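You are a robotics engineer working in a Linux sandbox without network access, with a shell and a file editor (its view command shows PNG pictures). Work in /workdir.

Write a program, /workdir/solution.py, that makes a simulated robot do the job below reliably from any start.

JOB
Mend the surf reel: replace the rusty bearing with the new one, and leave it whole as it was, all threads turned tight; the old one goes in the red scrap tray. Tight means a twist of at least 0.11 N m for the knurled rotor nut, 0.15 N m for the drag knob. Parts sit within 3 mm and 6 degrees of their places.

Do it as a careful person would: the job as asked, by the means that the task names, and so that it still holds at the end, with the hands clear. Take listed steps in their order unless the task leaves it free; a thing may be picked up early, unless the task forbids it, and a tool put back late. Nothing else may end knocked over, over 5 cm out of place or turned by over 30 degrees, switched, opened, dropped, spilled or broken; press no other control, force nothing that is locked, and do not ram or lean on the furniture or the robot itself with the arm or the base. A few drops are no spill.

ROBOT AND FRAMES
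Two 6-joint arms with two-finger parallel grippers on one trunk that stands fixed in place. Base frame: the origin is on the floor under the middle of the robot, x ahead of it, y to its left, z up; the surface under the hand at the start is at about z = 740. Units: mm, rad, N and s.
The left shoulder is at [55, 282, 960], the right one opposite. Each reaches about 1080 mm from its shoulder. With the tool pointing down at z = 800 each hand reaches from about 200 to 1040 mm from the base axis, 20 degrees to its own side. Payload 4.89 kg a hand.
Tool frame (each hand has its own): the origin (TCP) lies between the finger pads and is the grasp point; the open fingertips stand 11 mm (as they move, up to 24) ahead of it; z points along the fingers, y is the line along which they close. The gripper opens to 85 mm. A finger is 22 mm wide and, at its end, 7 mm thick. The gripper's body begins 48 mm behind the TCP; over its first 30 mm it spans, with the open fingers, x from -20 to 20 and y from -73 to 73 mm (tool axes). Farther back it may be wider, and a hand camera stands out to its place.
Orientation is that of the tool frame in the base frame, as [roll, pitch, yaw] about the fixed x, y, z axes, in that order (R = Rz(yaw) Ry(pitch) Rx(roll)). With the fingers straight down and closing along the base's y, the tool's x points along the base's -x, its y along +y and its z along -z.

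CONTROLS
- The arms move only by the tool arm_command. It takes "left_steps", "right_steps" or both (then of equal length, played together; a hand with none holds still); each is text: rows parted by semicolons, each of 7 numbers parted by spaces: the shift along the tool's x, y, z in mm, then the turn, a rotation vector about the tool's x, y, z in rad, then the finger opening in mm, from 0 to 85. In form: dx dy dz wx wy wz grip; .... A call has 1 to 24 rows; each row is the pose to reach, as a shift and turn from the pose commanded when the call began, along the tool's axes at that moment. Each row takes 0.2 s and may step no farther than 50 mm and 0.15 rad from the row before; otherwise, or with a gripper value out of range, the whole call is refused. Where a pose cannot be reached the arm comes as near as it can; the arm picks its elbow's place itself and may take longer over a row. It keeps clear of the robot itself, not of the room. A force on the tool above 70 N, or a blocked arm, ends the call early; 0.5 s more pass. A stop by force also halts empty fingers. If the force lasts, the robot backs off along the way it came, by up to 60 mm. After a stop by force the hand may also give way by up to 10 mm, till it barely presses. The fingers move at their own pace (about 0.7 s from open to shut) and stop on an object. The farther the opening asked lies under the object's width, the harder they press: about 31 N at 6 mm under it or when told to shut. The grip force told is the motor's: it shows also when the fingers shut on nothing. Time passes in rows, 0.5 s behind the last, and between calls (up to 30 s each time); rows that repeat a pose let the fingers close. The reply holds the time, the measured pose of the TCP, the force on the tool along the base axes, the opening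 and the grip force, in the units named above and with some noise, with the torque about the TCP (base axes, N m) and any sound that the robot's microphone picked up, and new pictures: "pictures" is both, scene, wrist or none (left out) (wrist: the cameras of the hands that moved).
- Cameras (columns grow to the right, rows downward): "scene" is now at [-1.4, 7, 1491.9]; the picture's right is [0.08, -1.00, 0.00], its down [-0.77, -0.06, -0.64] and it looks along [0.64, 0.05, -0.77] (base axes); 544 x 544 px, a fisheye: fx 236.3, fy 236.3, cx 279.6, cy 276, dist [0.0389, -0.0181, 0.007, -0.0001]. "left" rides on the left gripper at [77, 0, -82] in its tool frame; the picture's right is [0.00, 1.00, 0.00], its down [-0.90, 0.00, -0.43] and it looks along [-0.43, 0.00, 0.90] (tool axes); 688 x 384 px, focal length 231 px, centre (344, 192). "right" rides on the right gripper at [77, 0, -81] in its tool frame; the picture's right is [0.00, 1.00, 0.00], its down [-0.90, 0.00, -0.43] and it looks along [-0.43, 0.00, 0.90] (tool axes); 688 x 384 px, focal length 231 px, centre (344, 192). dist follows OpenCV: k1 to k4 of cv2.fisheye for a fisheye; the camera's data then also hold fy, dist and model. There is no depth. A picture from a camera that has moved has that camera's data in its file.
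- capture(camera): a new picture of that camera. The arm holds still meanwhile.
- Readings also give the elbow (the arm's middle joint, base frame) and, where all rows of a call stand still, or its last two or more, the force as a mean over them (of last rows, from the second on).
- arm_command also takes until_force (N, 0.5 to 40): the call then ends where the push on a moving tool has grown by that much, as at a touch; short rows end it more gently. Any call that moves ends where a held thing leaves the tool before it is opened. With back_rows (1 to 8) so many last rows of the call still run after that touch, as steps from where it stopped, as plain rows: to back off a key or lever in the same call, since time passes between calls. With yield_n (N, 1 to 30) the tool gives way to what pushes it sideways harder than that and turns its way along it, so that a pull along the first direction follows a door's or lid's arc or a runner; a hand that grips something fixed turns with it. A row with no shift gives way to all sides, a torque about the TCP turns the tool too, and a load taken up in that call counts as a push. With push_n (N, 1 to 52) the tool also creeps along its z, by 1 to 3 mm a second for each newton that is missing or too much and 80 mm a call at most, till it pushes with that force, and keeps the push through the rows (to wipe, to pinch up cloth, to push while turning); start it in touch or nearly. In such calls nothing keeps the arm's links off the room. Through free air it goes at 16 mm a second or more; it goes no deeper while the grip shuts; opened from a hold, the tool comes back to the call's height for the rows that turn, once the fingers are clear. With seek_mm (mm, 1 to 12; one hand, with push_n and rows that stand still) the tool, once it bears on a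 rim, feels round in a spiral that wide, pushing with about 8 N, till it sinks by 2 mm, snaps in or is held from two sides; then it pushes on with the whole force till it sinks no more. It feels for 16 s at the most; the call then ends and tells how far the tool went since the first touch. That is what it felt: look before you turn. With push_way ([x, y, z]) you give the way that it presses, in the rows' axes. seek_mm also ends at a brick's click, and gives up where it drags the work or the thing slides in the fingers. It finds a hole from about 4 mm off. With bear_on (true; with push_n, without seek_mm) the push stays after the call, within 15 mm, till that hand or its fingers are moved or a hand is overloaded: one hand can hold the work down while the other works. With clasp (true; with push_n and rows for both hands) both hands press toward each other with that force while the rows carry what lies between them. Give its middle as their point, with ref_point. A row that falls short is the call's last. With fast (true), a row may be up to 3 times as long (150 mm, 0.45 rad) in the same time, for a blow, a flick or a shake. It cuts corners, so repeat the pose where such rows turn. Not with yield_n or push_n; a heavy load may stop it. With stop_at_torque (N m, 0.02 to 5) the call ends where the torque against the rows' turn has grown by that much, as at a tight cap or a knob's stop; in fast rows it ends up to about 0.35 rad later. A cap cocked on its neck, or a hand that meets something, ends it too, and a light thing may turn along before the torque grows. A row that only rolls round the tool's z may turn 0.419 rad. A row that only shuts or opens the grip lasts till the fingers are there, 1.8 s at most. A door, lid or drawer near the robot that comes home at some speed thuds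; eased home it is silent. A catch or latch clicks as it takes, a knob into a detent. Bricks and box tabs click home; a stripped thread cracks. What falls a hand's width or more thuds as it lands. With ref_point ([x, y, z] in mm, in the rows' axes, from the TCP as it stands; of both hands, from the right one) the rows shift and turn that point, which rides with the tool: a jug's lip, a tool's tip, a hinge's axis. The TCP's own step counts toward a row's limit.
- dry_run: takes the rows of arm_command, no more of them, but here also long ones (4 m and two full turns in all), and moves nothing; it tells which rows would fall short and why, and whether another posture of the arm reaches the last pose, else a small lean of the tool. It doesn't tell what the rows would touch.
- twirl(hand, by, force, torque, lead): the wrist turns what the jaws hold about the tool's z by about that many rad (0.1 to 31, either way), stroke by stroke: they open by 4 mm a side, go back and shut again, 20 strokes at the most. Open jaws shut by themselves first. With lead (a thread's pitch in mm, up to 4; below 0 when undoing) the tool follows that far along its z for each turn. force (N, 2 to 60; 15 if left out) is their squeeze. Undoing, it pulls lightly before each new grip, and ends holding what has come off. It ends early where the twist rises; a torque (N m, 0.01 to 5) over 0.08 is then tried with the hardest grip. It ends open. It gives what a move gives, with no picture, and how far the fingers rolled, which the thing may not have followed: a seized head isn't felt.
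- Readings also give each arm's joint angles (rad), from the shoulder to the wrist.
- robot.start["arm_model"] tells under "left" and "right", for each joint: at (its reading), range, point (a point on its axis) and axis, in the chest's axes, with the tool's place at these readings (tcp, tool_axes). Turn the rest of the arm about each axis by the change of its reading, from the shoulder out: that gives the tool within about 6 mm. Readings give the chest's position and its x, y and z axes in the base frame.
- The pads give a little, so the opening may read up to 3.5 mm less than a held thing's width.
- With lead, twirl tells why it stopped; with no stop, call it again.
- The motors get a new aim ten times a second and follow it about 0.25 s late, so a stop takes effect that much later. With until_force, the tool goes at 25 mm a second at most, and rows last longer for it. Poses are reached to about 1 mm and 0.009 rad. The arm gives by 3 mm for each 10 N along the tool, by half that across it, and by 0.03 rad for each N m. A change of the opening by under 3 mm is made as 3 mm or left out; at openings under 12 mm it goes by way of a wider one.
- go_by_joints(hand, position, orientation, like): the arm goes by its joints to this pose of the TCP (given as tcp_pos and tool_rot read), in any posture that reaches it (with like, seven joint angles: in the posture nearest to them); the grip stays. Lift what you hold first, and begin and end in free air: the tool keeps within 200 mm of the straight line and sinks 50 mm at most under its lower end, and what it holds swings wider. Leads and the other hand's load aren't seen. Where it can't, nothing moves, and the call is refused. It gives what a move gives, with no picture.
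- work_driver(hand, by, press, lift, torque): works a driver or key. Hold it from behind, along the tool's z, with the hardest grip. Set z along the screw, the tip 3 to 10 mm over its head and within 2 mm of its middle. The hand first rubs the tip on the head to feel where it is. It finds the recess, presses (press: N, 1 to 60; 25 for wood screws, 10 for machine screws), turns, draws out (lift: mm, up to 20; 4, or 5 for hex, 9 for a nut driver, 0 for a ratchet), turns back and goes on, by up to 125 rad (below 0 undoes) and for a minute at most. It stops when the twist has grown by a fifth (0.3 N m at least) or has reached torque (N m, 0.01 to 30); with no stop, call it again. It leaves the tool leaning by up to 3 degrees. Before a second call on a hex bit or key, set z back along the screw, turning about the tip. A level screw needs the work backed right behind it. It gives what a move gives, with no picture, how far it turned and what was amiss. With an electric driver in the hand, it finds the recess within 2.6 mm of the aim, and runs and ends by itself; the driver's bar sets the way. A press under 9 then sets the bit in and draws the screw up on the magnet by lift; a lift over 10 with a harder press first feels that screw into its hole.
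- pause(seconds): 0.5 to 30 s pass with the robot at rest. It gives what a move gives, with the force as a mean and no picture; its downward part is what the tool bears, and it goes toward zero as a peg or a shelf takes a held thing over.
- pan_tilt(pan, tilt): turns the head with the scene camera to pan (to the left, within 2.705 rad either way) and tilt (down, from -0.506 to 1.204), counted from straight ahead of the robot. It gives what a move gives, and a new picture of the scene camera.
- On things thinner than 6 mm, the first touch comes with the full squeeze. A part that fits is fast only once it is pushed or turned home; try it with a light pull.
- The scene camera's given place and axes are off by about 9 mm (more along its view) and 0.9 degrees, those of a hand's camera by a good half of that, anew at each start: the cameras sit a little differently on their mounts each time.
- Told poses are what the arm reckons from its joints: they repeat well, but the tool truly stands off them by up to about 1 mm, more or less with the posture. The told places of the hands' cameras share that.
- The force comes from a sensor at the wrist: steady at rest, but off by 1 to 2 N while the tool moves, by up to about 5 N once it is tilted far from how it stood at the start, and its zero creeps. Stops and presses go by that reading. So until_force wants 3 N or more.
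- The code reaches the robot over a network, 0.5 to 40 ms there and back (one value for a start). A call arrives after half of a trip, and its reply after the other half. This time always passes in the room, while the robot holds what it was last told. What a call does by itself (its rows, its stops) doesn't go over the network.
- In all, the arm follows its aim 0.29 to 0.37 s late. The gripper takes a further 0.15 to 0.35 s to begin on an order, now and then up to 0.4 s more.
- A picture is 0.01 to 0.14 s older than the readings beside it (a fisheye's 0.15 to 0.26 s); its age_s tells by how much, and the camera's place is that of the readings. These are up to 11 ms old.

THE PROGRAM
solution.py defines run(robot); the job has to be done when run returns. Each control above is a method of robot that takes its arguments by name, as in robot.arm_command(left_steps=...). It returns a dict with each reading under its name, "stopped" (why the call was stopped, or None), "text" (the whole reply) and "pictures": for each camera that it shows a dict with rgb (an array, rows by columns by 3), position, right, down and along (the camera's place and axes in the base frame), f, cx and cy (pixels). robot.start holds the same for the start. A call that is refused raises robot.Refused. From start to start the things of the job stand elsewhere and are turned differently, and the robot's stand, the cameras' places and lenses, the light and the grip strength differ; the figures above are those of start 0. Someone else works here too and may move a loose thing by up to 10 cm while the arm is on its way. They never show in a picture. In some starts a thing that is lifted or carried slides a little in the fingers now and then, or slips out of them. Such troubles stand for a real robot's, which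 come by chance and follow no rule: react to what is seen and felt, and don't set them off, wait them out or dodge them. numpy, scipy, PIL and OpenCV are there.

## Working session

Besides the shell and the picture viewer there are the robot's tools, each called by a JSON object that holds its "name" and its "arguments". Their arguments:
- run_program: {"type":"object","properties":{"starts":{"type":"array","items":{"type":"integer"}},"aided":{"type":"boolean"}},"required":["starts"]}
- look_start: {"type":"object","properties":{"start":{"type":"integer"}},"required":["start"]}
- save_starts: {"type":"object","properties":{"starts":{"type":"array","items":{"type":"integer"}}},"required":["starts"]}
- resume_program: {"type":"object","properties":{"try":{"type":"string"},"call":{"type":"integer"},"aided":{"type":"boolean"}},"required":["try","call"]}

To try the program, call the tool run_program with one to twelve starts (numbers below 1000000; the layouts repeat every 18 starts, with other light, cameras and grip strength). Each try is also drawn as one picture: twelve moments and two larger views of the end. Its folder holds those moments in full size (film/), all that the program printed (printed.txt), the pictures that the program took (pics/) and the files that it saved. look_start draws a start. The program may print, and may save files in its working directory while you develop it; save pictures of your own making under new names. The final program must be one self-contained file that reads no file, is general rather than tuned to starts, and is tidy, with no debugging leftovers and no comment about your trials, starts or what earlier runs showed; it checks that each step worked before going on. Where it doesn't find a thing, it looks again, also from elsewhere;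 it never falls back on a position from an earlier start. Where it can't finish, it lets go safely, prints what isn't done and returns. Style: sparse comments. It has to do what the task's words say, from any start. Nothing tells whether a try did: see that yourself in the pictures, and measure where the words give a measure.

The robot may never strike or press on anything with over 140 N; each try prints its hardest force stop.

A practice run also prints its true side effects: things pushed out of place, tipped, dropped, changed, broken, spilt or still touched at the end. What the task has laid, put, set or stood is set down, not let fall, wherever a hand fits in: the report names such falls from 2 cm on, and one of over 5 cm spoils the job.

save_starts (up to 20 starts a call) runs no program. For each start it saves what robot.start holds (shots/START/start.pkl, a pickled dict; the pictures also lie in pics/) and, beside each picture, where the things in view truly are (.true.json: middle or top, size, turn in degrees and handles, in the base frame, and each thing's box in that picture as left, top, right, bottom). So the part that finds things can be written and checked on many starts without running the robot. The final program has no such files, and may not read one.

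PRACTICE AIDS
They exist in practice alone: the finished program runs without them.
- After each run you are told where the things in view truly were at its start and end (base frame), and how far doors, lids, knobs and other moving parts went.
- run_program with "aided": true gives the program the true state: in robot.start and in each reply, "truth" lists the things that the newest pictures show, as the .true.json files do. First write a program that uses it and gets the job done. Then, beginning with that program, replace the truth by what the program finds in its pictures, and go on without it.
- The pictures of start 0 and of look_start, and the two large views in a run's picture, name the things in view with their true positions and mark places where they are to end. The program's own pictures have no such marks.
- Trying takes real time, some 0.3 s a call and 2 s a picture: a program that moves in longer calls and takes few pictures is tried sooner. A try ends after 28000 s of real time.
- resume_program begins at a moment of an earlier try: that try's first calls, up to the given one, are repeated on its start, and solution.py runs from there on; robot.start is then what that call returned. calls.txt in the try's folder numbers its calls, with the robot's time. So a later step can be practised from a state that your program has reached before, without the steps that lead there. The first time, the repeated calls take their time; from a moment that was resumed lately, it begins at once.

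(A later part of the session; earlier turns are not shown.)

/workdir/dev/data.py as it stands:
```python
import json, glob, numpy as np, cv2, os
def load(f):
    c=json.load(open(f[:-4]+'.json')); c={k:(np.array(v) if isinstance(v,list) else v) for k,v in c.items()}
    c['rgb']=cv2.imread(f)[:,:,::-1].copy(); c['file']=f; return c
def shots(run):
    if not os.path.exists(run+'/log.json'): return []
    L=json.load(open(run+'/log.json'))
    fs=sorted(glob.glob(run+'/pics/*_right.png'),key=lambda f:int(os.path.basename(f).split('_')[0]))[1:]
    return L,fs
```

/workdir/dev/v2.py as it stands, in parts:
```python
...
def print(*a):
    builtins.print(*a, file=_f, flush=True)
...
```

View /tmp/m1.png

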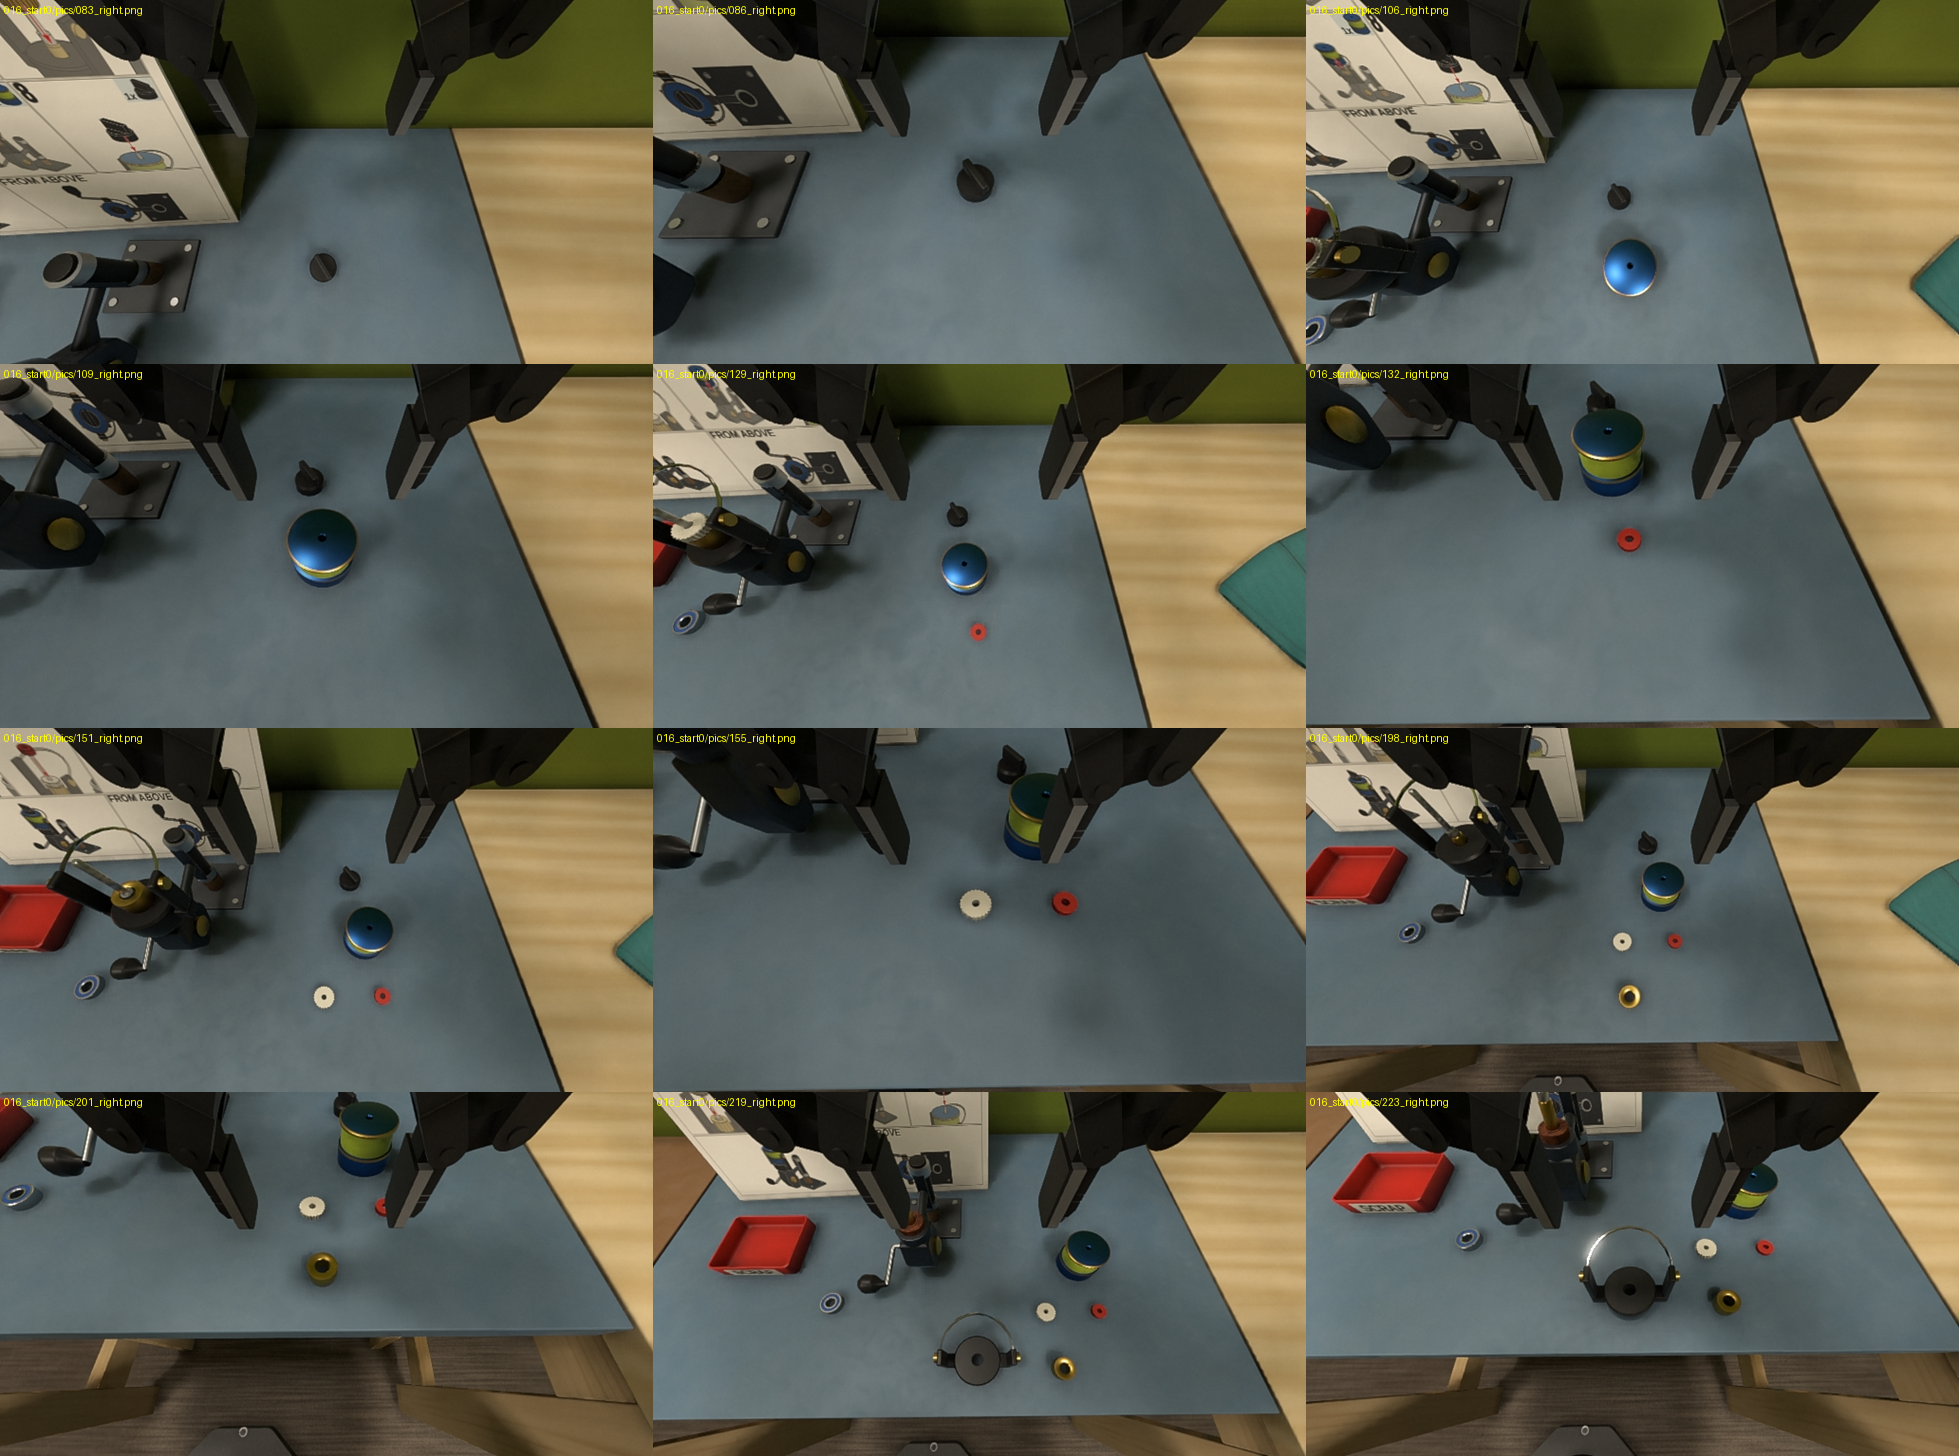

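```bash
cd /workdir; cat >> dev/data.py <<'E'
def proj(c,P):
    d=P-c['position']; z=d@c['along']
    return c['cx']+c['f']*(d@c['right'])/z, c['cy']+c['f']*(d@c['down'])/z
def ortho(c,xy,z,half,s):
    g=np.arange(-half,half,1/s)+0.5/s
    X,Y=np.meshgrid(-g,-g,indexing='ij')
    P=np.stack([X+xy[0],Y+xy[1],np.full_like(X,z)],-1)
    u,v=proj(c,P)
    return cv2.remap(c['rgb'],u.astype('f4')-0.5,v.astype('f4')-0.5,cv2.INTER_CUBIC)
def sheet(f,rows):
    rows=[np.hstack(r) for r in rows]; w=max(r.shape[1] for r in rows)
    cv2.imwrite(f,np.vstack([np.pad(r,((0,2),(0,w-r.shape[1]),(0,0))) for r in rows])[:,:,::-1])
def txy(t):
    c=np.array(t['centre'][:2],float)
    if t['name']=='rotor':
        a=np.radians(t['yaw']+90); c-=8*np.array([np.cos(a),np.sin(a)])
    return c
E
python3 - <<'E'
import sys; sys.path.insert(0,'dev')
from data import *
rows=[]
for name,z,half in (('drag knob',752,30),('reel spool',780,45),('spool spacer',746,20),('click ratchet',746,22),('knurled rotor nut',755,22),('rotor',765,60),('new bearing',749,24)):
    row=[]
    for r in sorted(glob.glob('runs/016_*')):
        L,fs=shots(r)
        for l,f in zip(L,fs):
            if l[0]=='near '+name:
                row.append(ortho(load(f),txy(l[4][name]),z,half,85/half)); break
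    rows.append(row)
sheet('/tmp/m1.png',rows)
E
```

```text
(no output)
```

View /tmp/m1.png

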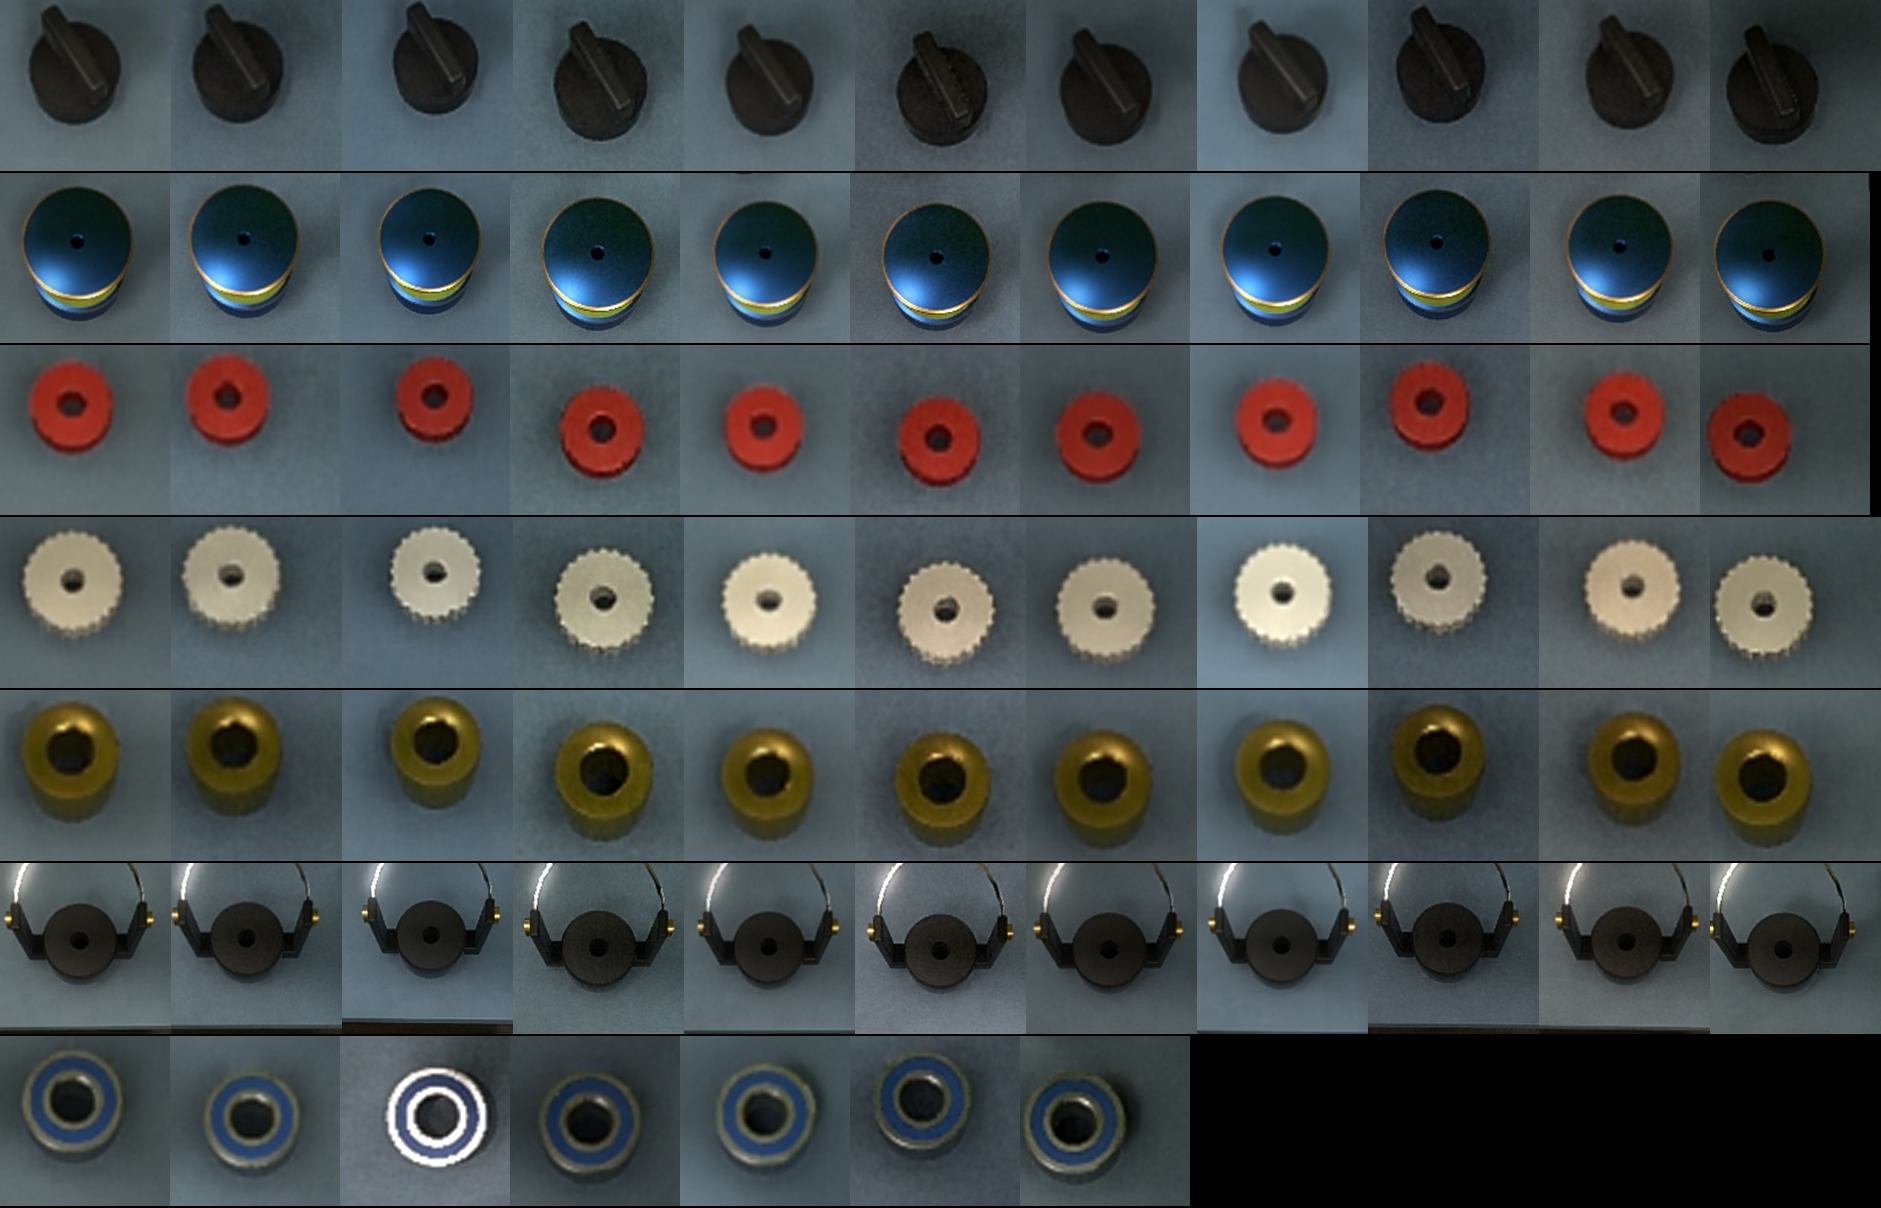

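```bash
cd /workdir; python3 - <<'E'
import sys; sys.path.insert(0,'dev')
from data import *
rows=[]
for r in ['runs/016_start0','runs/016_start1','runs/016_start13','runs/016_start7']:
    L,fs=shots(r)
    row=[]
    for l,f in list(zip(L,fs))[:8]:
        if l[0]=='cal' or f==fs[0]:
            row.append(ortho(load(f),txy(l[4]['drag knob']),897,45,3.5))
    rows.append(row)
sheet('/tmp/m1.png',rows)
E
```

```text
(no output)
```

View /tmp/m1.png

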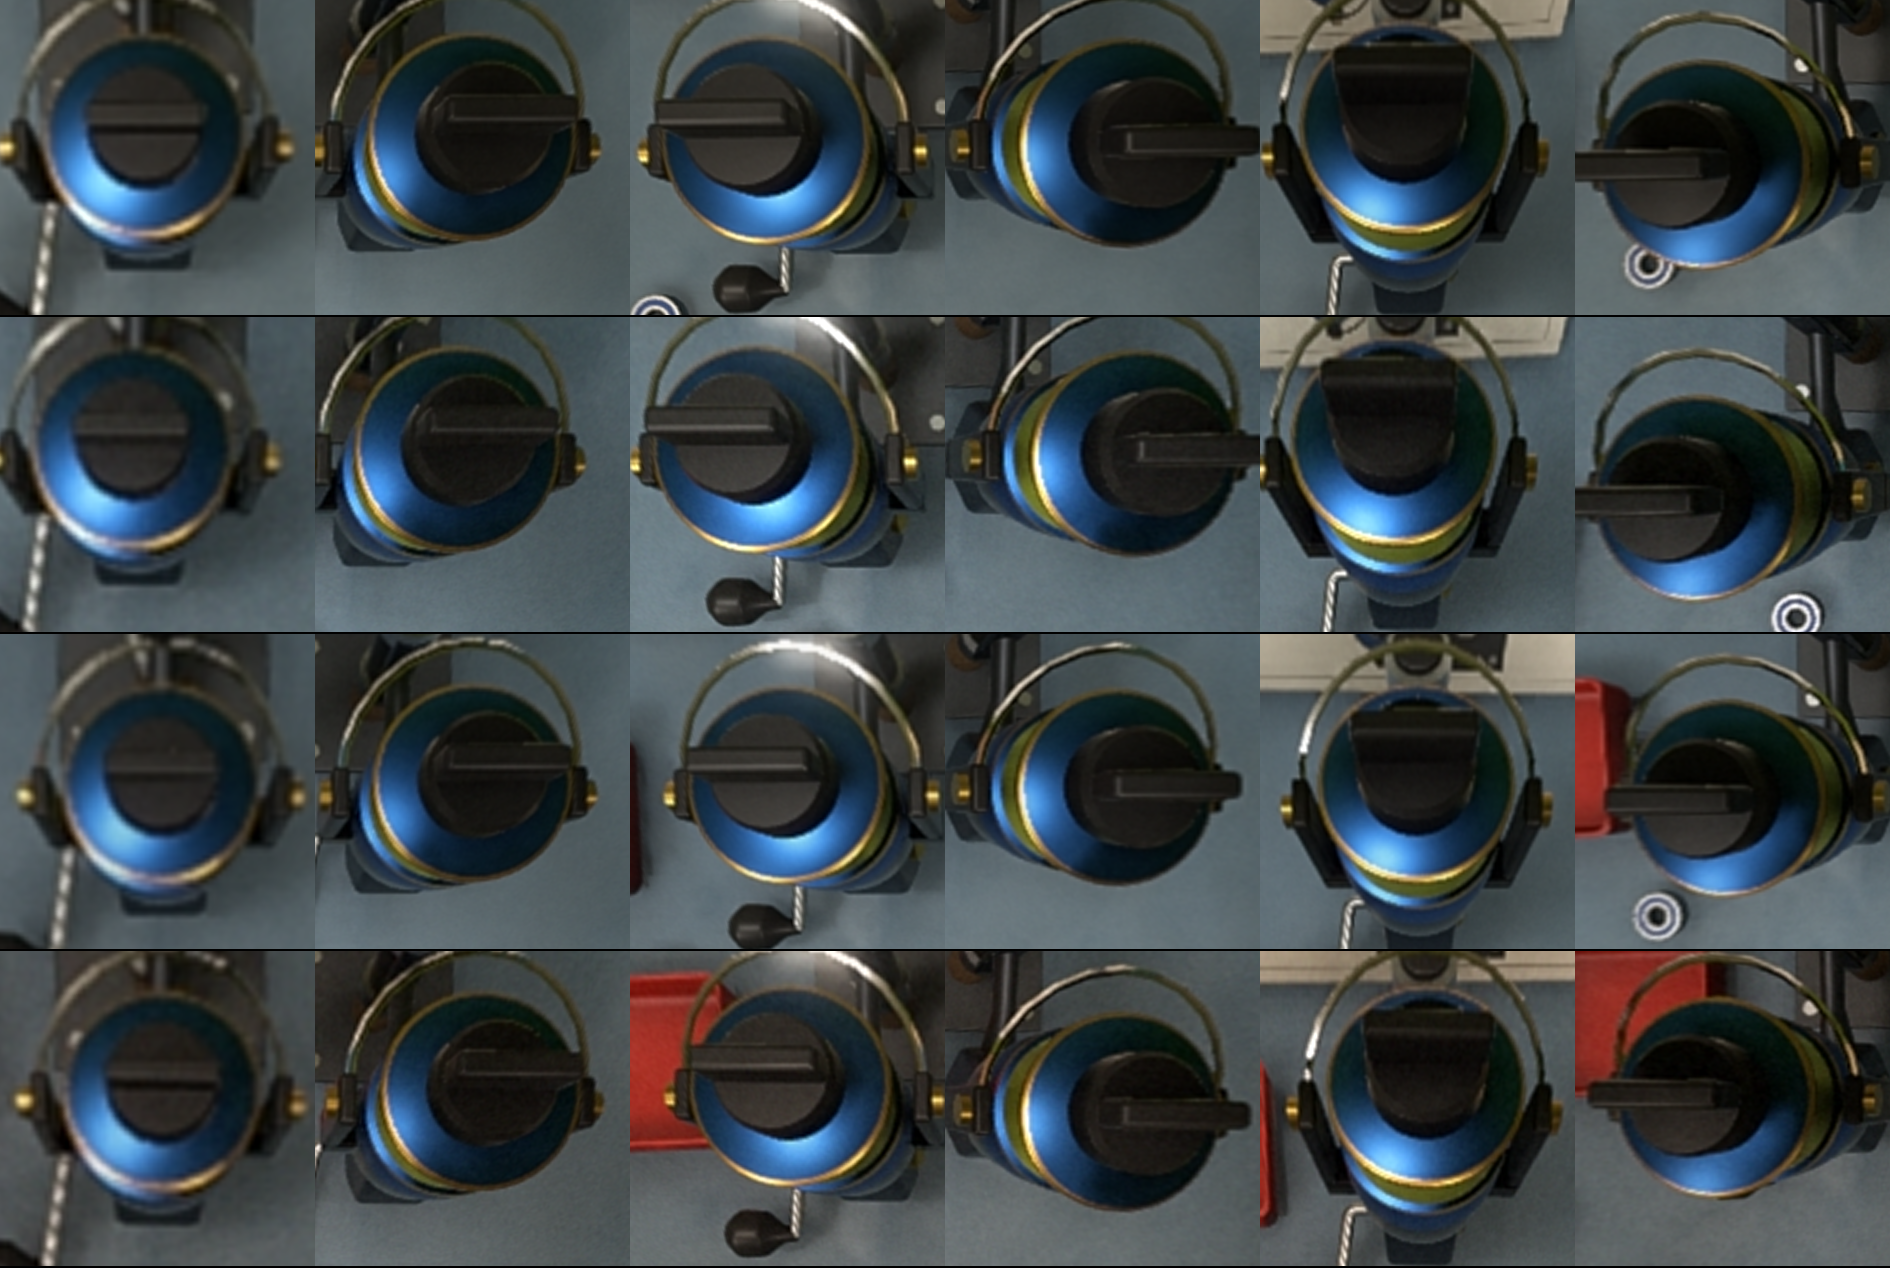

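```bash
cd /workdir; cat > dev/eye0.py <<'E'
import numpy as np, cv2
from scipy.spatial.transform import Rotation as Rot
from scipy.optimize import least_squares

class View:
    def __init__(self, shot, mount=np.zeros(6)):
        self.rgb = shot['rgb']
        self.told = np.array(shot['position'], float), np.array([shot['right'], shot['down'], shot['along']], float).T
        self.f, self.centre = shot['f'], np.array([shot['cx'], shot['cy']]) - 0.5
        self.adjust(mount)
        log = np.log(self.rgb.astype('f4') + 8)
        self.tint = np.dstack([log.mean(2), log[..., 0] - log[..., 2], log[..., 1] - (log[..., 0] + log[..., 2]) / 2])

    def adjust(self, mount):
        place, axes = self.told
        self.place, self.axes = place + axes @ mount[:3], axes @ Rot.from_rotvec(mount[3:]).as_matrix()

    def project(self, points):
        d = (points - self.place) @ self.axes
        return self.centre + self.f * d[..., :2] / np.maximum(d[..., 2:], 1)

    def on_plane(self, pixels, z):
        d = (pixels - self.centre) / self.f
        ray = d @ self.axes[:, :2].T + self.axes[:, 2]
        return (self.place + ray * (z - self.place[2]) / ray[..., 2:])[..., :2]

    def sample(self, image, xy, z):
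        uv = self.project(np.dstack([xy, np.full(xy.shape[:2], z)])).astype('f4')
        return cv2.remap(image, uv, None, cv2.INTER_LINEAR)

def grid(centre, half, step=1.0):
    hx, hy = np.broadcast_to(half, 2)
    return np.stack(np.meshgrid(np.arange(-hx, hx + .01, step), np.arange(-hy, hy + .01, step), indexing='ij'), -1) + centre

def circle(n):
    a = np.arange(n) * 2 * np.pi / n
    return np.c_[np.cos(a), np.sin(a)]

RIM_R, RIM_Z = 27.3, 897.0

def spool_centre(view, centre, half):
    xy = grid(centre, np.add(half, 32))
    warm = view.sample(view.tint[..., 1], xy, RIM_Z)
    d = grid([0, 0], 32)
    r = np.linalg.norm(d, axis=2)
    score = []
    def ring(im, r0, r1):
        k = ((r >= r0) & (r < r1)).astype('f4')
        return cv2.filter2D(im, -1, k / k.sum())
    blue = np.clip(-(warm + 0.35) / 0.4, 0, 1)
    score = ring(blue, 21, 26) - ring(blue, 28, 31) - 0.5 * ring(blue, 0, 8)
    score, xy = score[32:-32, 32:-32], xy[32:-32, 32:-32]
    i = np.unravel_index(score.argmax(), score.shape)
    return xy[i], score[i]

def rim_pixels(view, centre, span=3.0):
    rs = np.arange(RIM_R - span, RIM_R + span, 0.1)
    ways = circle(72)
    warm = view.sample(view.tint[..., 1], centre + ways[:, None] * rs[:, None], RIM_Z)
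    rise = np.gradient(cv2.GaussianBlur(warm, (0, 1), 3), axis=1) * 10
    k = rise.argmax(1)
    good = (rise.max(1) > 0.2) & (k > 2) & (k < len(rs) - 3) & (warm[:, :10].mean(1) < -0.4)
    pts = centre + ways * rs[k, None]
    return view.project(np.c_[pts, np.full(72, RIM_Z)])[good]

def calibrate(views, rims, axis, r=None, z=None):
    r = r or RIM_R; z = z or RIM_Z
    def errors(q):
        out = [q[2:5] / 5 * 2, q[5:] / 0.009 * 2]
        for view, rim in zip(views, rims):
            view.adjust(q[2:])
            off = np.linalg.norm(view.on_plane(rim, z) - q[:2], axis=1) - r
            out.append(off * 140 / (view.place[2] - z) / 0.5)
        return np.concatenate(out)
    fit = least_squares(errors, np.r_[axis, np.zeros(6)], loss='soft_l1', x_scale=[1, 1, 1, 1, 1, .003, .003, .003])
    return fit.x[:2], fit.x[2:], np.median(np.abs(fit.fun[6:])) * .5, fit.cost
E
cat > dev/t_cal.py <<'E'
import sys; sys.path.insert(0,'dev')
from data import *
import eye0
from eye0 import *
import pickle
np.set_printoptions(suppress=True,precision=2)
D={}
for r in sorted(glob.glob('runs/016_*')+glob.glob('runs/019_*')+glob.glob('runs/020_*')):
    L,fs=shots(r); t=txy(L[0][4]['drag knob'])
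    vs=[View(load(f)) for f in fs[:8]]
    c,s=spool_centre(vs[0],np.array([640,-100]),[150,250])
    cs=[spool_centre(v,c,[14,14]) for v in vs]
    rims=[rim_pixels(v,k[0]) for v,k in zip(vs,cs)]
    ax,m,e,_=calibrate(vs,rims,c)
    rims=[rim_pixels(v,ax,2.5) for v in vs]
    ax,m,e,_=calibrate(vs,rims,c)
    D[r]=(vs,rims,ax,m,t)
    print(r,c-t,'%.2f'%s,np.array([k[1] for k in cs]).min().round(2),[len(x) for x in rims],ax-t,m[:3],np.degrees(m[3:]),'%.2f'%e)
for r in (26.7,27,27.3):
  for z in (895,896,897,898):
    o=[calibrate(v[0],v[1],v[2],r,z) for v in list(D.values())[:12]]
    print(r,z,'%.0f'%np.mean([k[3] for k in o]),np.mean([k[1][:3] for k in o],0),np.degrees(np.mean([k[1][3:] for k in o],0)))
E
python3 dev/t_cal.py
```

```text
runs/016_start0 [7. 4.] 0.92 0.57 [61, 31, 18, 49, 59, 56, 54, 63] [0.81 1.1 ] [-2.27 -7.17  2.9 ] [-0.4  -0.18  0.38] 0.40
runs/016_start1 [8. 7.] 0.93 0.55 [63, 30, 22, 59, 60, 57, 54, 65] [-0.66  0.5 ] [-5.93 -9.82 -0.15] [-0.47 -0.11 -0.05] 0.48
runs/016_start10 [13. -3.] 0.81 0.67 [72, 44, 30, 67, 68, 61, 62, 68] [-0.54 -0.72] [ -0.52 -10.31 -12.37] [-0.1   0.54 -0.49] 0.48
runs/016_start12 [0. 0.] 0.97 0.55 [69, 42, 24, 64, 68, 57, 60, 67] [0.58 0.16] [ 2.7  -2.83  8.06] [-0.49 -0.55  0.05] 0.47
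runs/016_start13 [ 3. -1.] 0.82 0.64 [58, 31, 23, 59, 50, 59, 63, 65] [-0.62 -0.99] [-2.78 -5.42 -4.72] [-0.86  0.45  0.23] 0.43
runs/016_start15 [1. 0.] 0.59 0.59 [23, 40, 21, 67, 61, 63, 62, 67] [ 0.99 -0.31] [-0.01  0.86  3.56] [-0.09  0.13 -0.21] 0.40
runs/016_start17 [-1.  1.] 0.94 0.56 [61, 33, 19, 45, 53, 55, 61, 65] [-1.24 -0.33] [-2.75 -3.45  5.62] [-0.51  0.22  0.2 ] 0.42
runs/016_start2 [ 3. -1.] 0.83 0.66 [53, 34, 25, 63, 63, 59, 61, 67] [-0.53 -0.2 ] [-0.68 -5.52  1.15] [-0.52  0.1  -0.7 ] 0.46
runs/016_start5 [9. 5.] 0.67 0.67 [47, 37, 22, 63, 60, 56, 62, 65] [-0.13  1.36] [-3.22 -8.25 -2.76] [-0.28  0.08 -0.37] 0.44
runs/016_start6 [-4. -3.] 0.87 0.7 [70, 47, 28, 67, 68, 67, 67, 68] [-0.28  1.32] [ 3.82 -0.18 -2.23] [-0.86  0.28 -0.51] 0.43
runs/016_start7 [ 6. -1.] 0.77 0.56 [38, 25, 19, 48, 52, 54, 56, 63] [0.95 0.16] [ 1.7  -5.42 -3.49] [-0.2   0.14 -0.64] 0.55
runs/016_start8 [ 0. 11.] 0.81 0.46 [48, 38, 10, 67, 58, 61, 61, 65] [-1.47  0.51] [-8.19 -2.28  5.27] [-0.11  0.14 -0.08] 0.47
runs/019_start1 [8. 7.] 0.93 0.55 [61, 30, 22, 61, 59, 58, 61, 65] [-0.81  0.59] [-5.71 -9.83  0.13] [-0.44 -0.12 -0.01] 0.50
runs/019_start10 [13. -3.] 0.81 0.67 [71, 44, 31, 66, 68, 59, 64, 67] [-0.5  -0.64] [ -0.65 -10.17 -12.26] [-0.04  0.57 -0.46] 0.49
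runs/019_start11 [12. -2.] 0.72 0.67 [29, 37, 42, 67, 55, 65, 63, 66] [-1.12  1.16] [-1.07 -8.94  1.82] [-0.1   0.11  0.18] 0.48
runs/019_start12 [0. 0.] 0.97 0.55 [67, 45, 25, 62, 67, 60, 62, 67] [0.55 0.15] [ 2.49 -2.94  8.14] [-0.51 -0.5   0.02] 0.47
runs/019_start15 [1. 0.] 0.59 0.59 [28, 36, 21, 66, 61, 62, 63, 67] [ 0.95 -0.24] [0.16 0.25 3.68] [-0.26  0.07 -0.11] 0.42
runs/019_start16 [ 1. -4.] 0.94 0.69 [72, 56, 35, 67, 68, 64, 64, 68] [-0.48 -0.63] [ 2.51 -2.45  0.55] [-0.33  0.19 -0.28] 0.40
runs/019_start3 [-2.  3.] 0.45 0.45 [29, 28, 29, 42, 51, 61, 56, 66] [0.14 1.35] [ 0.06  5.28 -4.48] [ 0.27 -0.22  0.33] 0.55
runs/019_start5 [9. 5.] 0.67 0.67 [50, 38, 23, 62, 60, 55, 61, 67] [-0.18  1.34] [-3.31 -7.88 -2.8 ] [-0.14  0.08 -0.34] 0.48
runs/019_start6 [-3. -3.] 0.86 0.7 [67, 45, 27, 66, 68, 65, 66, 68] [-0.13  1.34] [ 3.67 -0.38 -2.17] [-0.94  0.3  -0.45] 0.40
runs/019_start7 [ 6. -1.] 0.77 0.55 [39, 27, 17, 47, 53, 53, 55, 63] [0.92 0.02] [ 1.79 -5.54 -3.58] [-0.24  0.07 -0.74] 0.55
runs/020_start1 [8. 8.] 0.94 0.45 [57, 29, 20, 61, 62, 56, 57, 64] [-0.73  0.67] [ -5.71 -10.24   0.02] [-0.58 -0.14 -0.01] 0.45
runs/020_start10 [13. -3.] 0.81 0.67 [72, 46, 29, 66, 68, 58, 62, 67] [-0.49 -0.82] [ -0.45 -10.33 -12.36] [-0.1   0.51 -0.51] 0.47
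runs/020_start11 [12. -2.] 0.73 0.68 [23, 42, 35, 67, 62, 67, 62, 65] [-1.28  1.27] [-1.08 -8.69  1.73] [-0.01  0.08  0.22] 0.48
runs/020_start12 [0. 0.] 0.97 0.55 [68, 44, 26, 63, 67, 58, 62, 68] [0.5  0.28] [ 2.6  -2.88  8.14] [-0.49 -0.48  0.06] 0.47
runs/020_start15 [1. 0.] 0.59 0.59 [28, 36, 21, 66, 61, 62, 63, 67] [ 0.95 -0.24] [0.16 0.25 3.68] [-0.26  0.07 -0.11] 0.42
runs/020_start16 [ 1. -4.] 0.93 0.68 [72, 67, 35, 66, 68, 63, 65, 68] [-0.58 -0.54] [ 2.48 -2.4   0.29] [-0.32  0.21 -0.34] 0.38
runs/020_start20 [ 2. -3.] 0.69 0.6 [53, 33, 28, 57, 56, 61, 65, 68] [-0.72 -0.32] [ 2.46 -1.4  -6.85] [-0.24 -0.2   0.34] 0.48
runs/020_start5 [9. 5.] 0.67 0.67 [45, 37, 25, 64, 64, 55, 63, 65] [-0.18  1.41] [-3.18 -8.04 -2.73] [-0.24  0.07 -0.4 ] 0.46
runs/020_start6 [-3. -3.] 0.86 0.7 [67, 45, 27, 66, 68, 65, 66, 68] [-0.13  1.34] [ 3.67 -0.38 -2.17] [-0.94  0.3  -0.45] 0.40
runs/020_start7 [ 5. -1.] 0.78 0.56 [51, 27, 16, 47, 52, 54, 56, 62] [0.87 0.2 ] [ 1.6  -7.39 -3.8 ] [-0.88  0.13 -0.7 ] 0.50
26.7 895 115 [-1.48 -4.84  3.94] [-0.09  0.09 -0.17]
26.7 896 114 [-1.48 -4.41  3.04] [-0.09  0.09 -0.17]
26.7 897 114 [-1.48 -3.98  2.14] [-0.09  0.09 -0.17]
26.7 898 114 [-1.49 -3.55  1.24] [-0.09  0.09 -0.17]
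27 895 165 [-1.5  -5.34  2.93] [-0.25  0.1  -0.18]
27 896 165 [-1.5  -4.91  2.03] [-0.25  0.1  -0.18]
27 897 165 [-1.5  -4.47  1.12] [-0.25  0.1  -0.18]
27 898 165 [-1.5  -4.04  0.22] [-0.25  0.1  -0.18]
27.3 895 231 [-1.51 -5.84  1.87] [-0.41  0.1  -0.18]
27.3 896 230 [-1.51 -5.41  0.97] [-0.41  0.1  -0.18]
27.3 897 230 [-1.51 -4.98  0.07] [-0.41  0.1  -0.18]
27.3 898 230 [-1.51 -4.55 -0.83] [-0.41  0.1  -0.18]
```

```bash
cd /workdir; sed -i 's/RIM_R, RIM_Z = 27.3, 897.0/RIM_R, RIM_Z = 26.5, 898.0/' dev/eye0.py; sed -i 's/for r in (26.7,27,27.3)/for r in (26.1,26.3,26.5,26.7)/; s/for z in (895,896,897,898)/for z in (898,)/' dev/t_cal.py; python3 dev/t_cal.py | tail -14; grep -h centre runs/020_*/log.txt | head -30; ls -d runs/020*
```

```text
runs/020_start1 [8. 8.] 0.92 0.52 [72, 60, 53, 66, 66, 56, 57, 63] [-0.6   0.51] [-5.69 -7.62  1.91] [ 0.11 -0.12 -0.01] 0.22
runs/020_start10 [13. -3.] 0.79 0.65 [72, 65, 59, 67, 67, 58, 61, 67] [-0.32 -1.  ] [ -0.6   -8.56 -10.49] [ 0.3   0.55 -0.44] 0.20
runs/020_start11 [11. -1.] 0.71 0.68 [53, 64, 55, 66, 67, 62, 61, 67] [-1.05  1.16] [-1.22 -6.99  3.31] [0.39 0.13 0.24] 0.25
runs/020_start12 [-1.  0.] 0.96 0.59 [72, 64, 57, 63, 67, 58, 60, 67] [0.69 0.18] [ 2.47 -1.38  9.67] [-0.11 -0.46  0.17] 0.20
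runs/020_start15 [1. 0.] 0.59 0.59 [49, 62, 43, 67, 68, 62, 64, 67] [ 1.06 -0.27] [-0.08  2.33  5.45] [0.32 0.14 0.01] 0.17
runs/020_start16 [ 0. -4.] 0.92 0.69 [72, 67, 62, 67, 67, 63, 65, 68] [-0.45 -0.67] [ 2.34 -1.    1.87] [-0.    0.25 -0.35] 0.15
runs/020_start20 [ 2. -2.] 0.68 0.59 [63, 64, 58, 67, 67, 59, 65, 68] [-0.62 -0.37] [ 2.09  0.72 -4.79] [ 0.27 -0.1   0.18] 0.27
runs/020_start5 [9. 5.] 0.66 0.66 [60, 62, 57, 63, 66, 55, 61, 62] [-0.02  1.21] [-3.41 -6.72 -1.17] [ 0.05  0.13 -0.35] 0.22
runs/020_start6 [-3. -3.] 0.85 0.68 [72, 66, 57, 67, 67, 65, 65, 68] [-0.    1.21] [ 3.52  1.58 -0.2 ] [-0.42  0.33 -0.35] 0.19
runs/020_start7 [ 5. -1.] 0.76 0.55 [72, 59, 29, 61, 60, 53, 57, 60] [ 0.96 -0.01] [ 1.82 -5.36 -1.63] [-0.39  0.03 -0.65] 0.31
26.1 898 128 [-1.61 -2.59  3.08] [ 0.23  0.13 -0.1 ]
26.3 898 117 [-1.63 -2.85  2.52] [ 0.15  0.14 -0.11]
26.5 898 129 [-1.64 -3.12  1.95] [ 0.06  0.14 -0.11]
26.7 898 161 [-1.65 -3.39  1.35] [-0.03  0.15 -0.11]
centre 1.57 [ 0.3 -0.3] [-0.2  0. ] [-2.62 -0.23  0.43] 32.0
centre 0 [ 0.6 -0.4] [0.5 1. ] [0.13 4.06 0.38] 32.0
centre 1.57 [0.1 0.3] [0.2 0.3] [ 0.41 -0.16  0.88] 31.9
centre 0 [0.3 0.3] [0.3 0.2] [-0.29 -0.11  0.41] 31.9
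centre 1.57 [0.1 0.2] [0.  0.2] [-0.07 -0.23  1.31] 31.9
centre 0 [-0.2  0.2] [-0.2  0.1] [ 0.16 -0.82  0.39] 31.9
centre 1.57 [-0.5  0.2] [0.1 0.2] [ 2.42 -0.04  0.67] 31.9
centre 0 [-0.7 -0.1] [-0.6  0. ] [0.03 0.67 0.47] 31.9
centre 1.57 [ 0.6 -0.2] [ 0.6 -0.2] [0.46 0.75 1.04] 31.9
centre 0 [ 0.6 -0.2] [ 0.6 -0.1] [0.61 1.33 1.41] 31.9
centre 1.57 [0.3 0. ] [-0.1  0. ] [-2.28 -0.24  0.38] 32.0
centre 0 [-0.2 -0.3] [-0.2 -0.2] [-0.26  0.23  0.16] 32.0
centre 1.57 [1.  0.4] [0.1 0.3] [-2.73 -0.23  0.96] 32.0
centre 0 [0.9 0.1] [0.9 0. ] [-0.16 -0.17  0.25] 32.0
centre 1.57 [0.4 1. ] [0.1 0.9] [-1.48 -0.22  0.17] 31.8
centre 0 [0.  0.9] [ 0.1 -0.1] [ 0.67 -3.06  0.42] 31.8
centre 1.57 [0.1 0.5] [0.2 0.5] [1.37 0.38 1.02] 32.0
centre 0 [0.4 0.6] [0.2 0.3] [ 0.32 -0.84  0.44] 32.0
centre 1.57 [ 0.5 -1. ] [ 0. -1.] [-2.51  0.65  0.81] 32.0
centre 0 [ 1.  -0.3] [0.9 0. ] [0.19 0.95 0.34] 32.0
runs/020_start1
runs/020_start10
runs/020_start11
runs/020_start12
runs/020_start15
runs/020_start16
runs/020_start20
runs/020_start5
runs/020_start6
runs/020_start7
```

```bash
cd /workdir; sed -i 's/RIM_R, RIM_Z = 26.5, 898.0/RIM_R, RIM_Z = 26.3, 898.0/' dev/eye0.py; python3 - <<'E'
import sys; sys.path.insert(0,'dev')
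from data import *
from eye0 import View
rows=[]
runs=sorted(glob.glob('runs/016_*')+glob.glob('runs/019_start1[16]')+glob.glob('runs/019_start3')+glob.glob('runs/020_start20'))
for k in (0,1,2,3):
    row=[];row2=[]
    for r in runs:
        L,fs=shots(r); t=L[2][4]['new bearing']
        im=ortho(load(fs[k]),txy(t),749,30,2)
        row.append(im)
        l=np.log(im.astype('f4')+8); w=l[...,0]-l[...,2]; w-=np.median(w)
        row2.append(np.dstack([np.clip(128-w*300,0,255).astype('u1')]*3))
    rows+=[row,row2]
sheet('/tmp/m1.png',rows)
print(runs)
E
```

```text
['runs/016_start0', 'runs/016_start1', 'runs/016_start10', 'runs/016_start12', 'runs/016_start13', 'runs/016_start15', 'runs/016_start17', 'runs/016_start2', 'runs/016_start5', 'runs/016_start6', 'runs/016_start7', 'runs/016_start8', 'runs/019_start11', 'runs/019_start16', 'runs/019_start3', 'runs/020_start20']
```

View /tmp/m1.png

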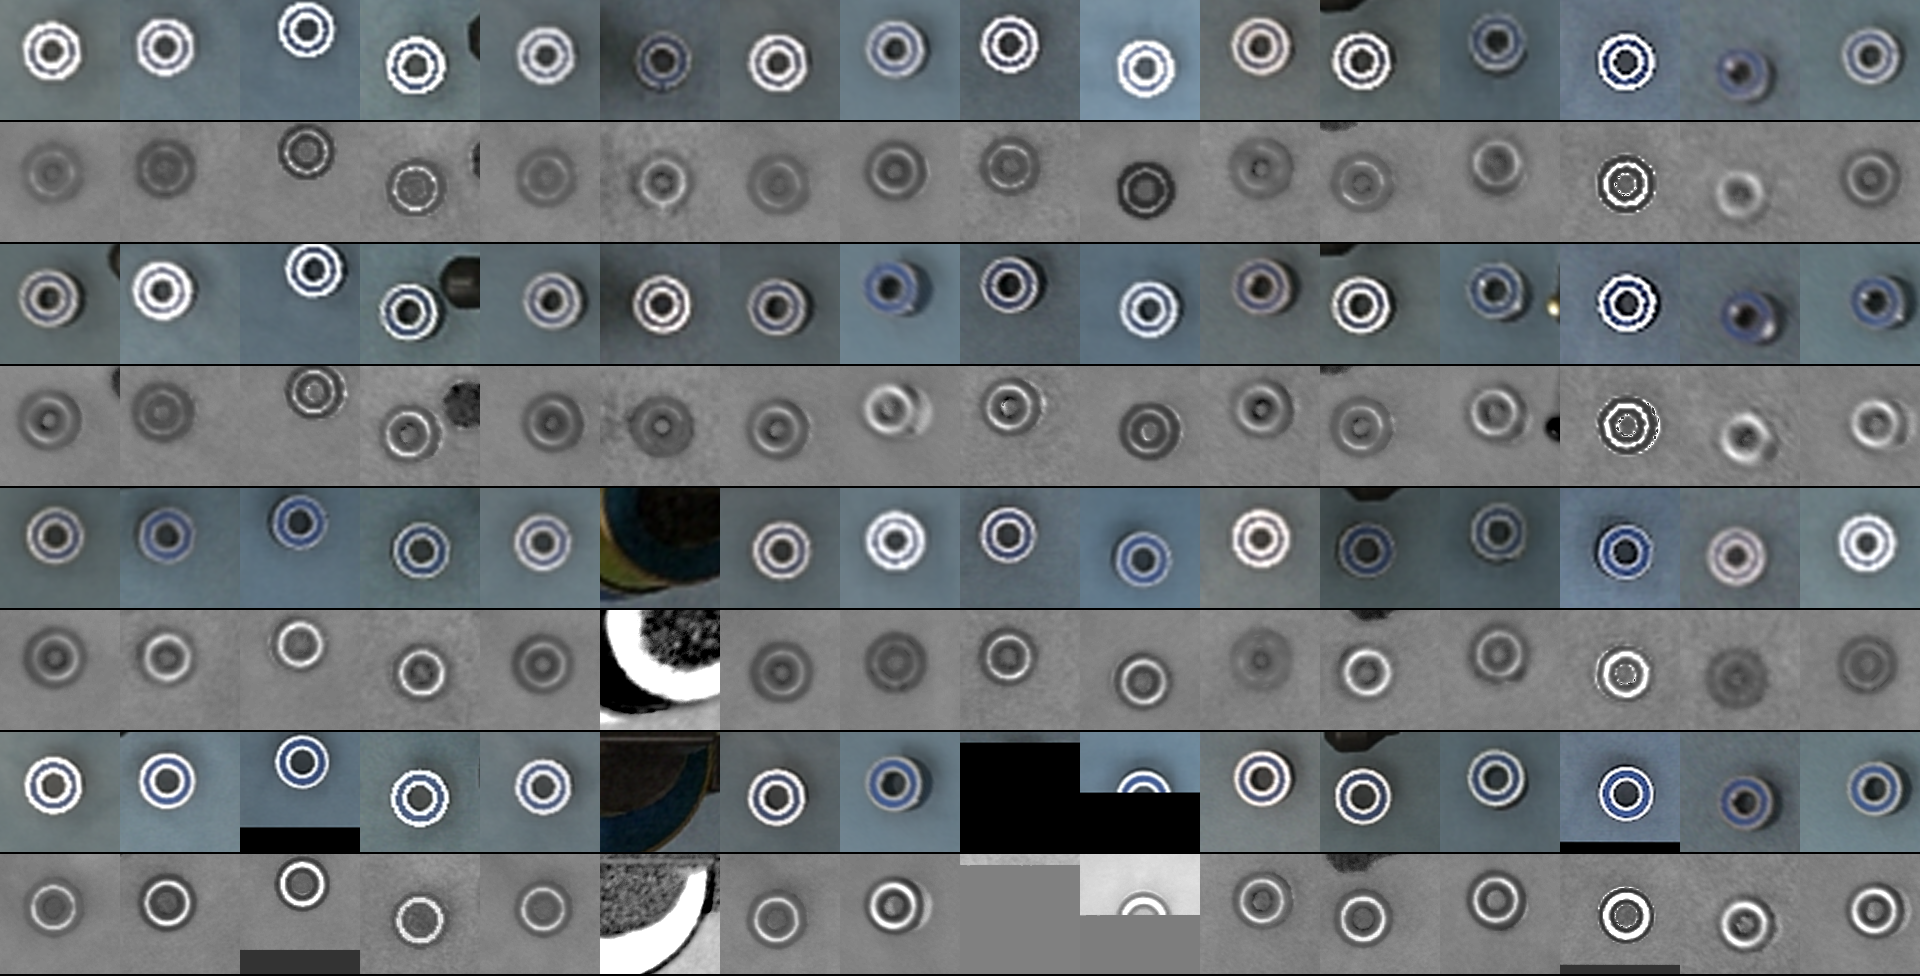

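```bash
cd /workdir; cat > dev/cal_all.py <<'E'
import sys; sys.path.insert(0,'dev')
from data import *
from eye0 import *
import pickle
D={}
for r in sorted(glob.glob('runs/016_*')+glob.glob('runs/019_*')+glob.glob('runs/020_*')):
    L,fs=shots(r); t=txy(L[0][4]['drag knob'])
    vs=[View(load(f)) for f in fs[:8]]
    c,s=spool_centre(vs[0],np.array([640,-100]),[150,250])
    cs=[spool_centre(v,c,[14,14]) for v in vs]
    rims=[rim_pixels(v,k[0]) for v,k in zip(vs,cs)]
    ax,m,e,_=calibrate(vs,rims,c)
    rims=[rim_pixels(v,ax,2.5) for v in vs]
    ax,m,e,_=calibrate(vs,rims,c)
    D[r]=(ax,m,t)
pickle.dump(D,open('dev/cal.pkl','wb'))
E
python3 dev/cal_all.py
cat > /tmp/side.py <<'E'
import sys; sys.path.insert(0,'dev')
from data import *
from eye0 import *
import pickle
D=pickle.load(open('dev/cal.pkl','rb'))
def side(v,o,ex,ey,xr,yr,s=5,grid=10,gamma=0.55):
    xs=np.arange(xr[0],xr[1],1/s); ys=np.arange(yr[1],yr[0],-1/s)
    X,Y=np.meshgrid(xs,ys)
    P=np.array(o)+X[...,None]*np.array(ex)+Y[...,None]*np.array(ey)
    im=cv2.remap(v.rgb,v.project(P).astype('f4'),None,cv2.INTER_CUBIC)
    im=(255*(im/255.)**gamma).astype('u1'); ov=im.copy()
    for x in range(int(np.ceil(xr[0]/grid))*grid,xr[1],grid):
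        i=int((x-xr[0])*s); cv2.line(ov,(i,0),(i,im.shape[0]),(255,0,255),1); cv2.putText(im,str(x),(i+1,12),0,0.4,(255,255,255))
    for y in range(int(np.ceil(yr[0]/grid))*grid,yr[1],grid):
        i=int((yr[1]-y)*s); cv2.line(ov,(0,i),(im.shape[1],i),(255,0,255),1); cv2.putText(im,str(y),(1,i-2),0,0.4,(255,255,255))
    return cv2.addWeighted(im,0.8,ov,0.2,0)
if __name__=='__main__':
    r='runs/016_start0'; L,fs=shots(r); ax,m,t=D[r]
    V=lambda i:View(load(fs[i]),m)
    off=ax-t
    rot=np.r_[txy(L[31][4]['rotor'])+off,740]
    rows=[[side(V(29),[*ax,L[29][1][2]-56],[0,-1,0],[0,0,1],(-55,55),(-30,90)), side(V(41),rot,[0,-1,0],[0,0,1],(-55,55),(-30,90)), side(V(28),[*ax,829],[0,-1,0],[0,0,1],(-55,55),(-30,90))],
      [side(V(31),rot+[0,0,25],[0,-1,0],[1,0,0],(-55,55),(-50,70)), side(V(31),rot+[0,0,68],[0,-1,0],[1,0,0],(-55,55),(-50,70)), side(V(27),[*ax,829],[0,-1,0],[0,0,1],(-55,55),(-30,90))]]
    sheet('/tmp/m1.png',rows)
E
python3 /tmp/side.py
```

```text
(no output)
```

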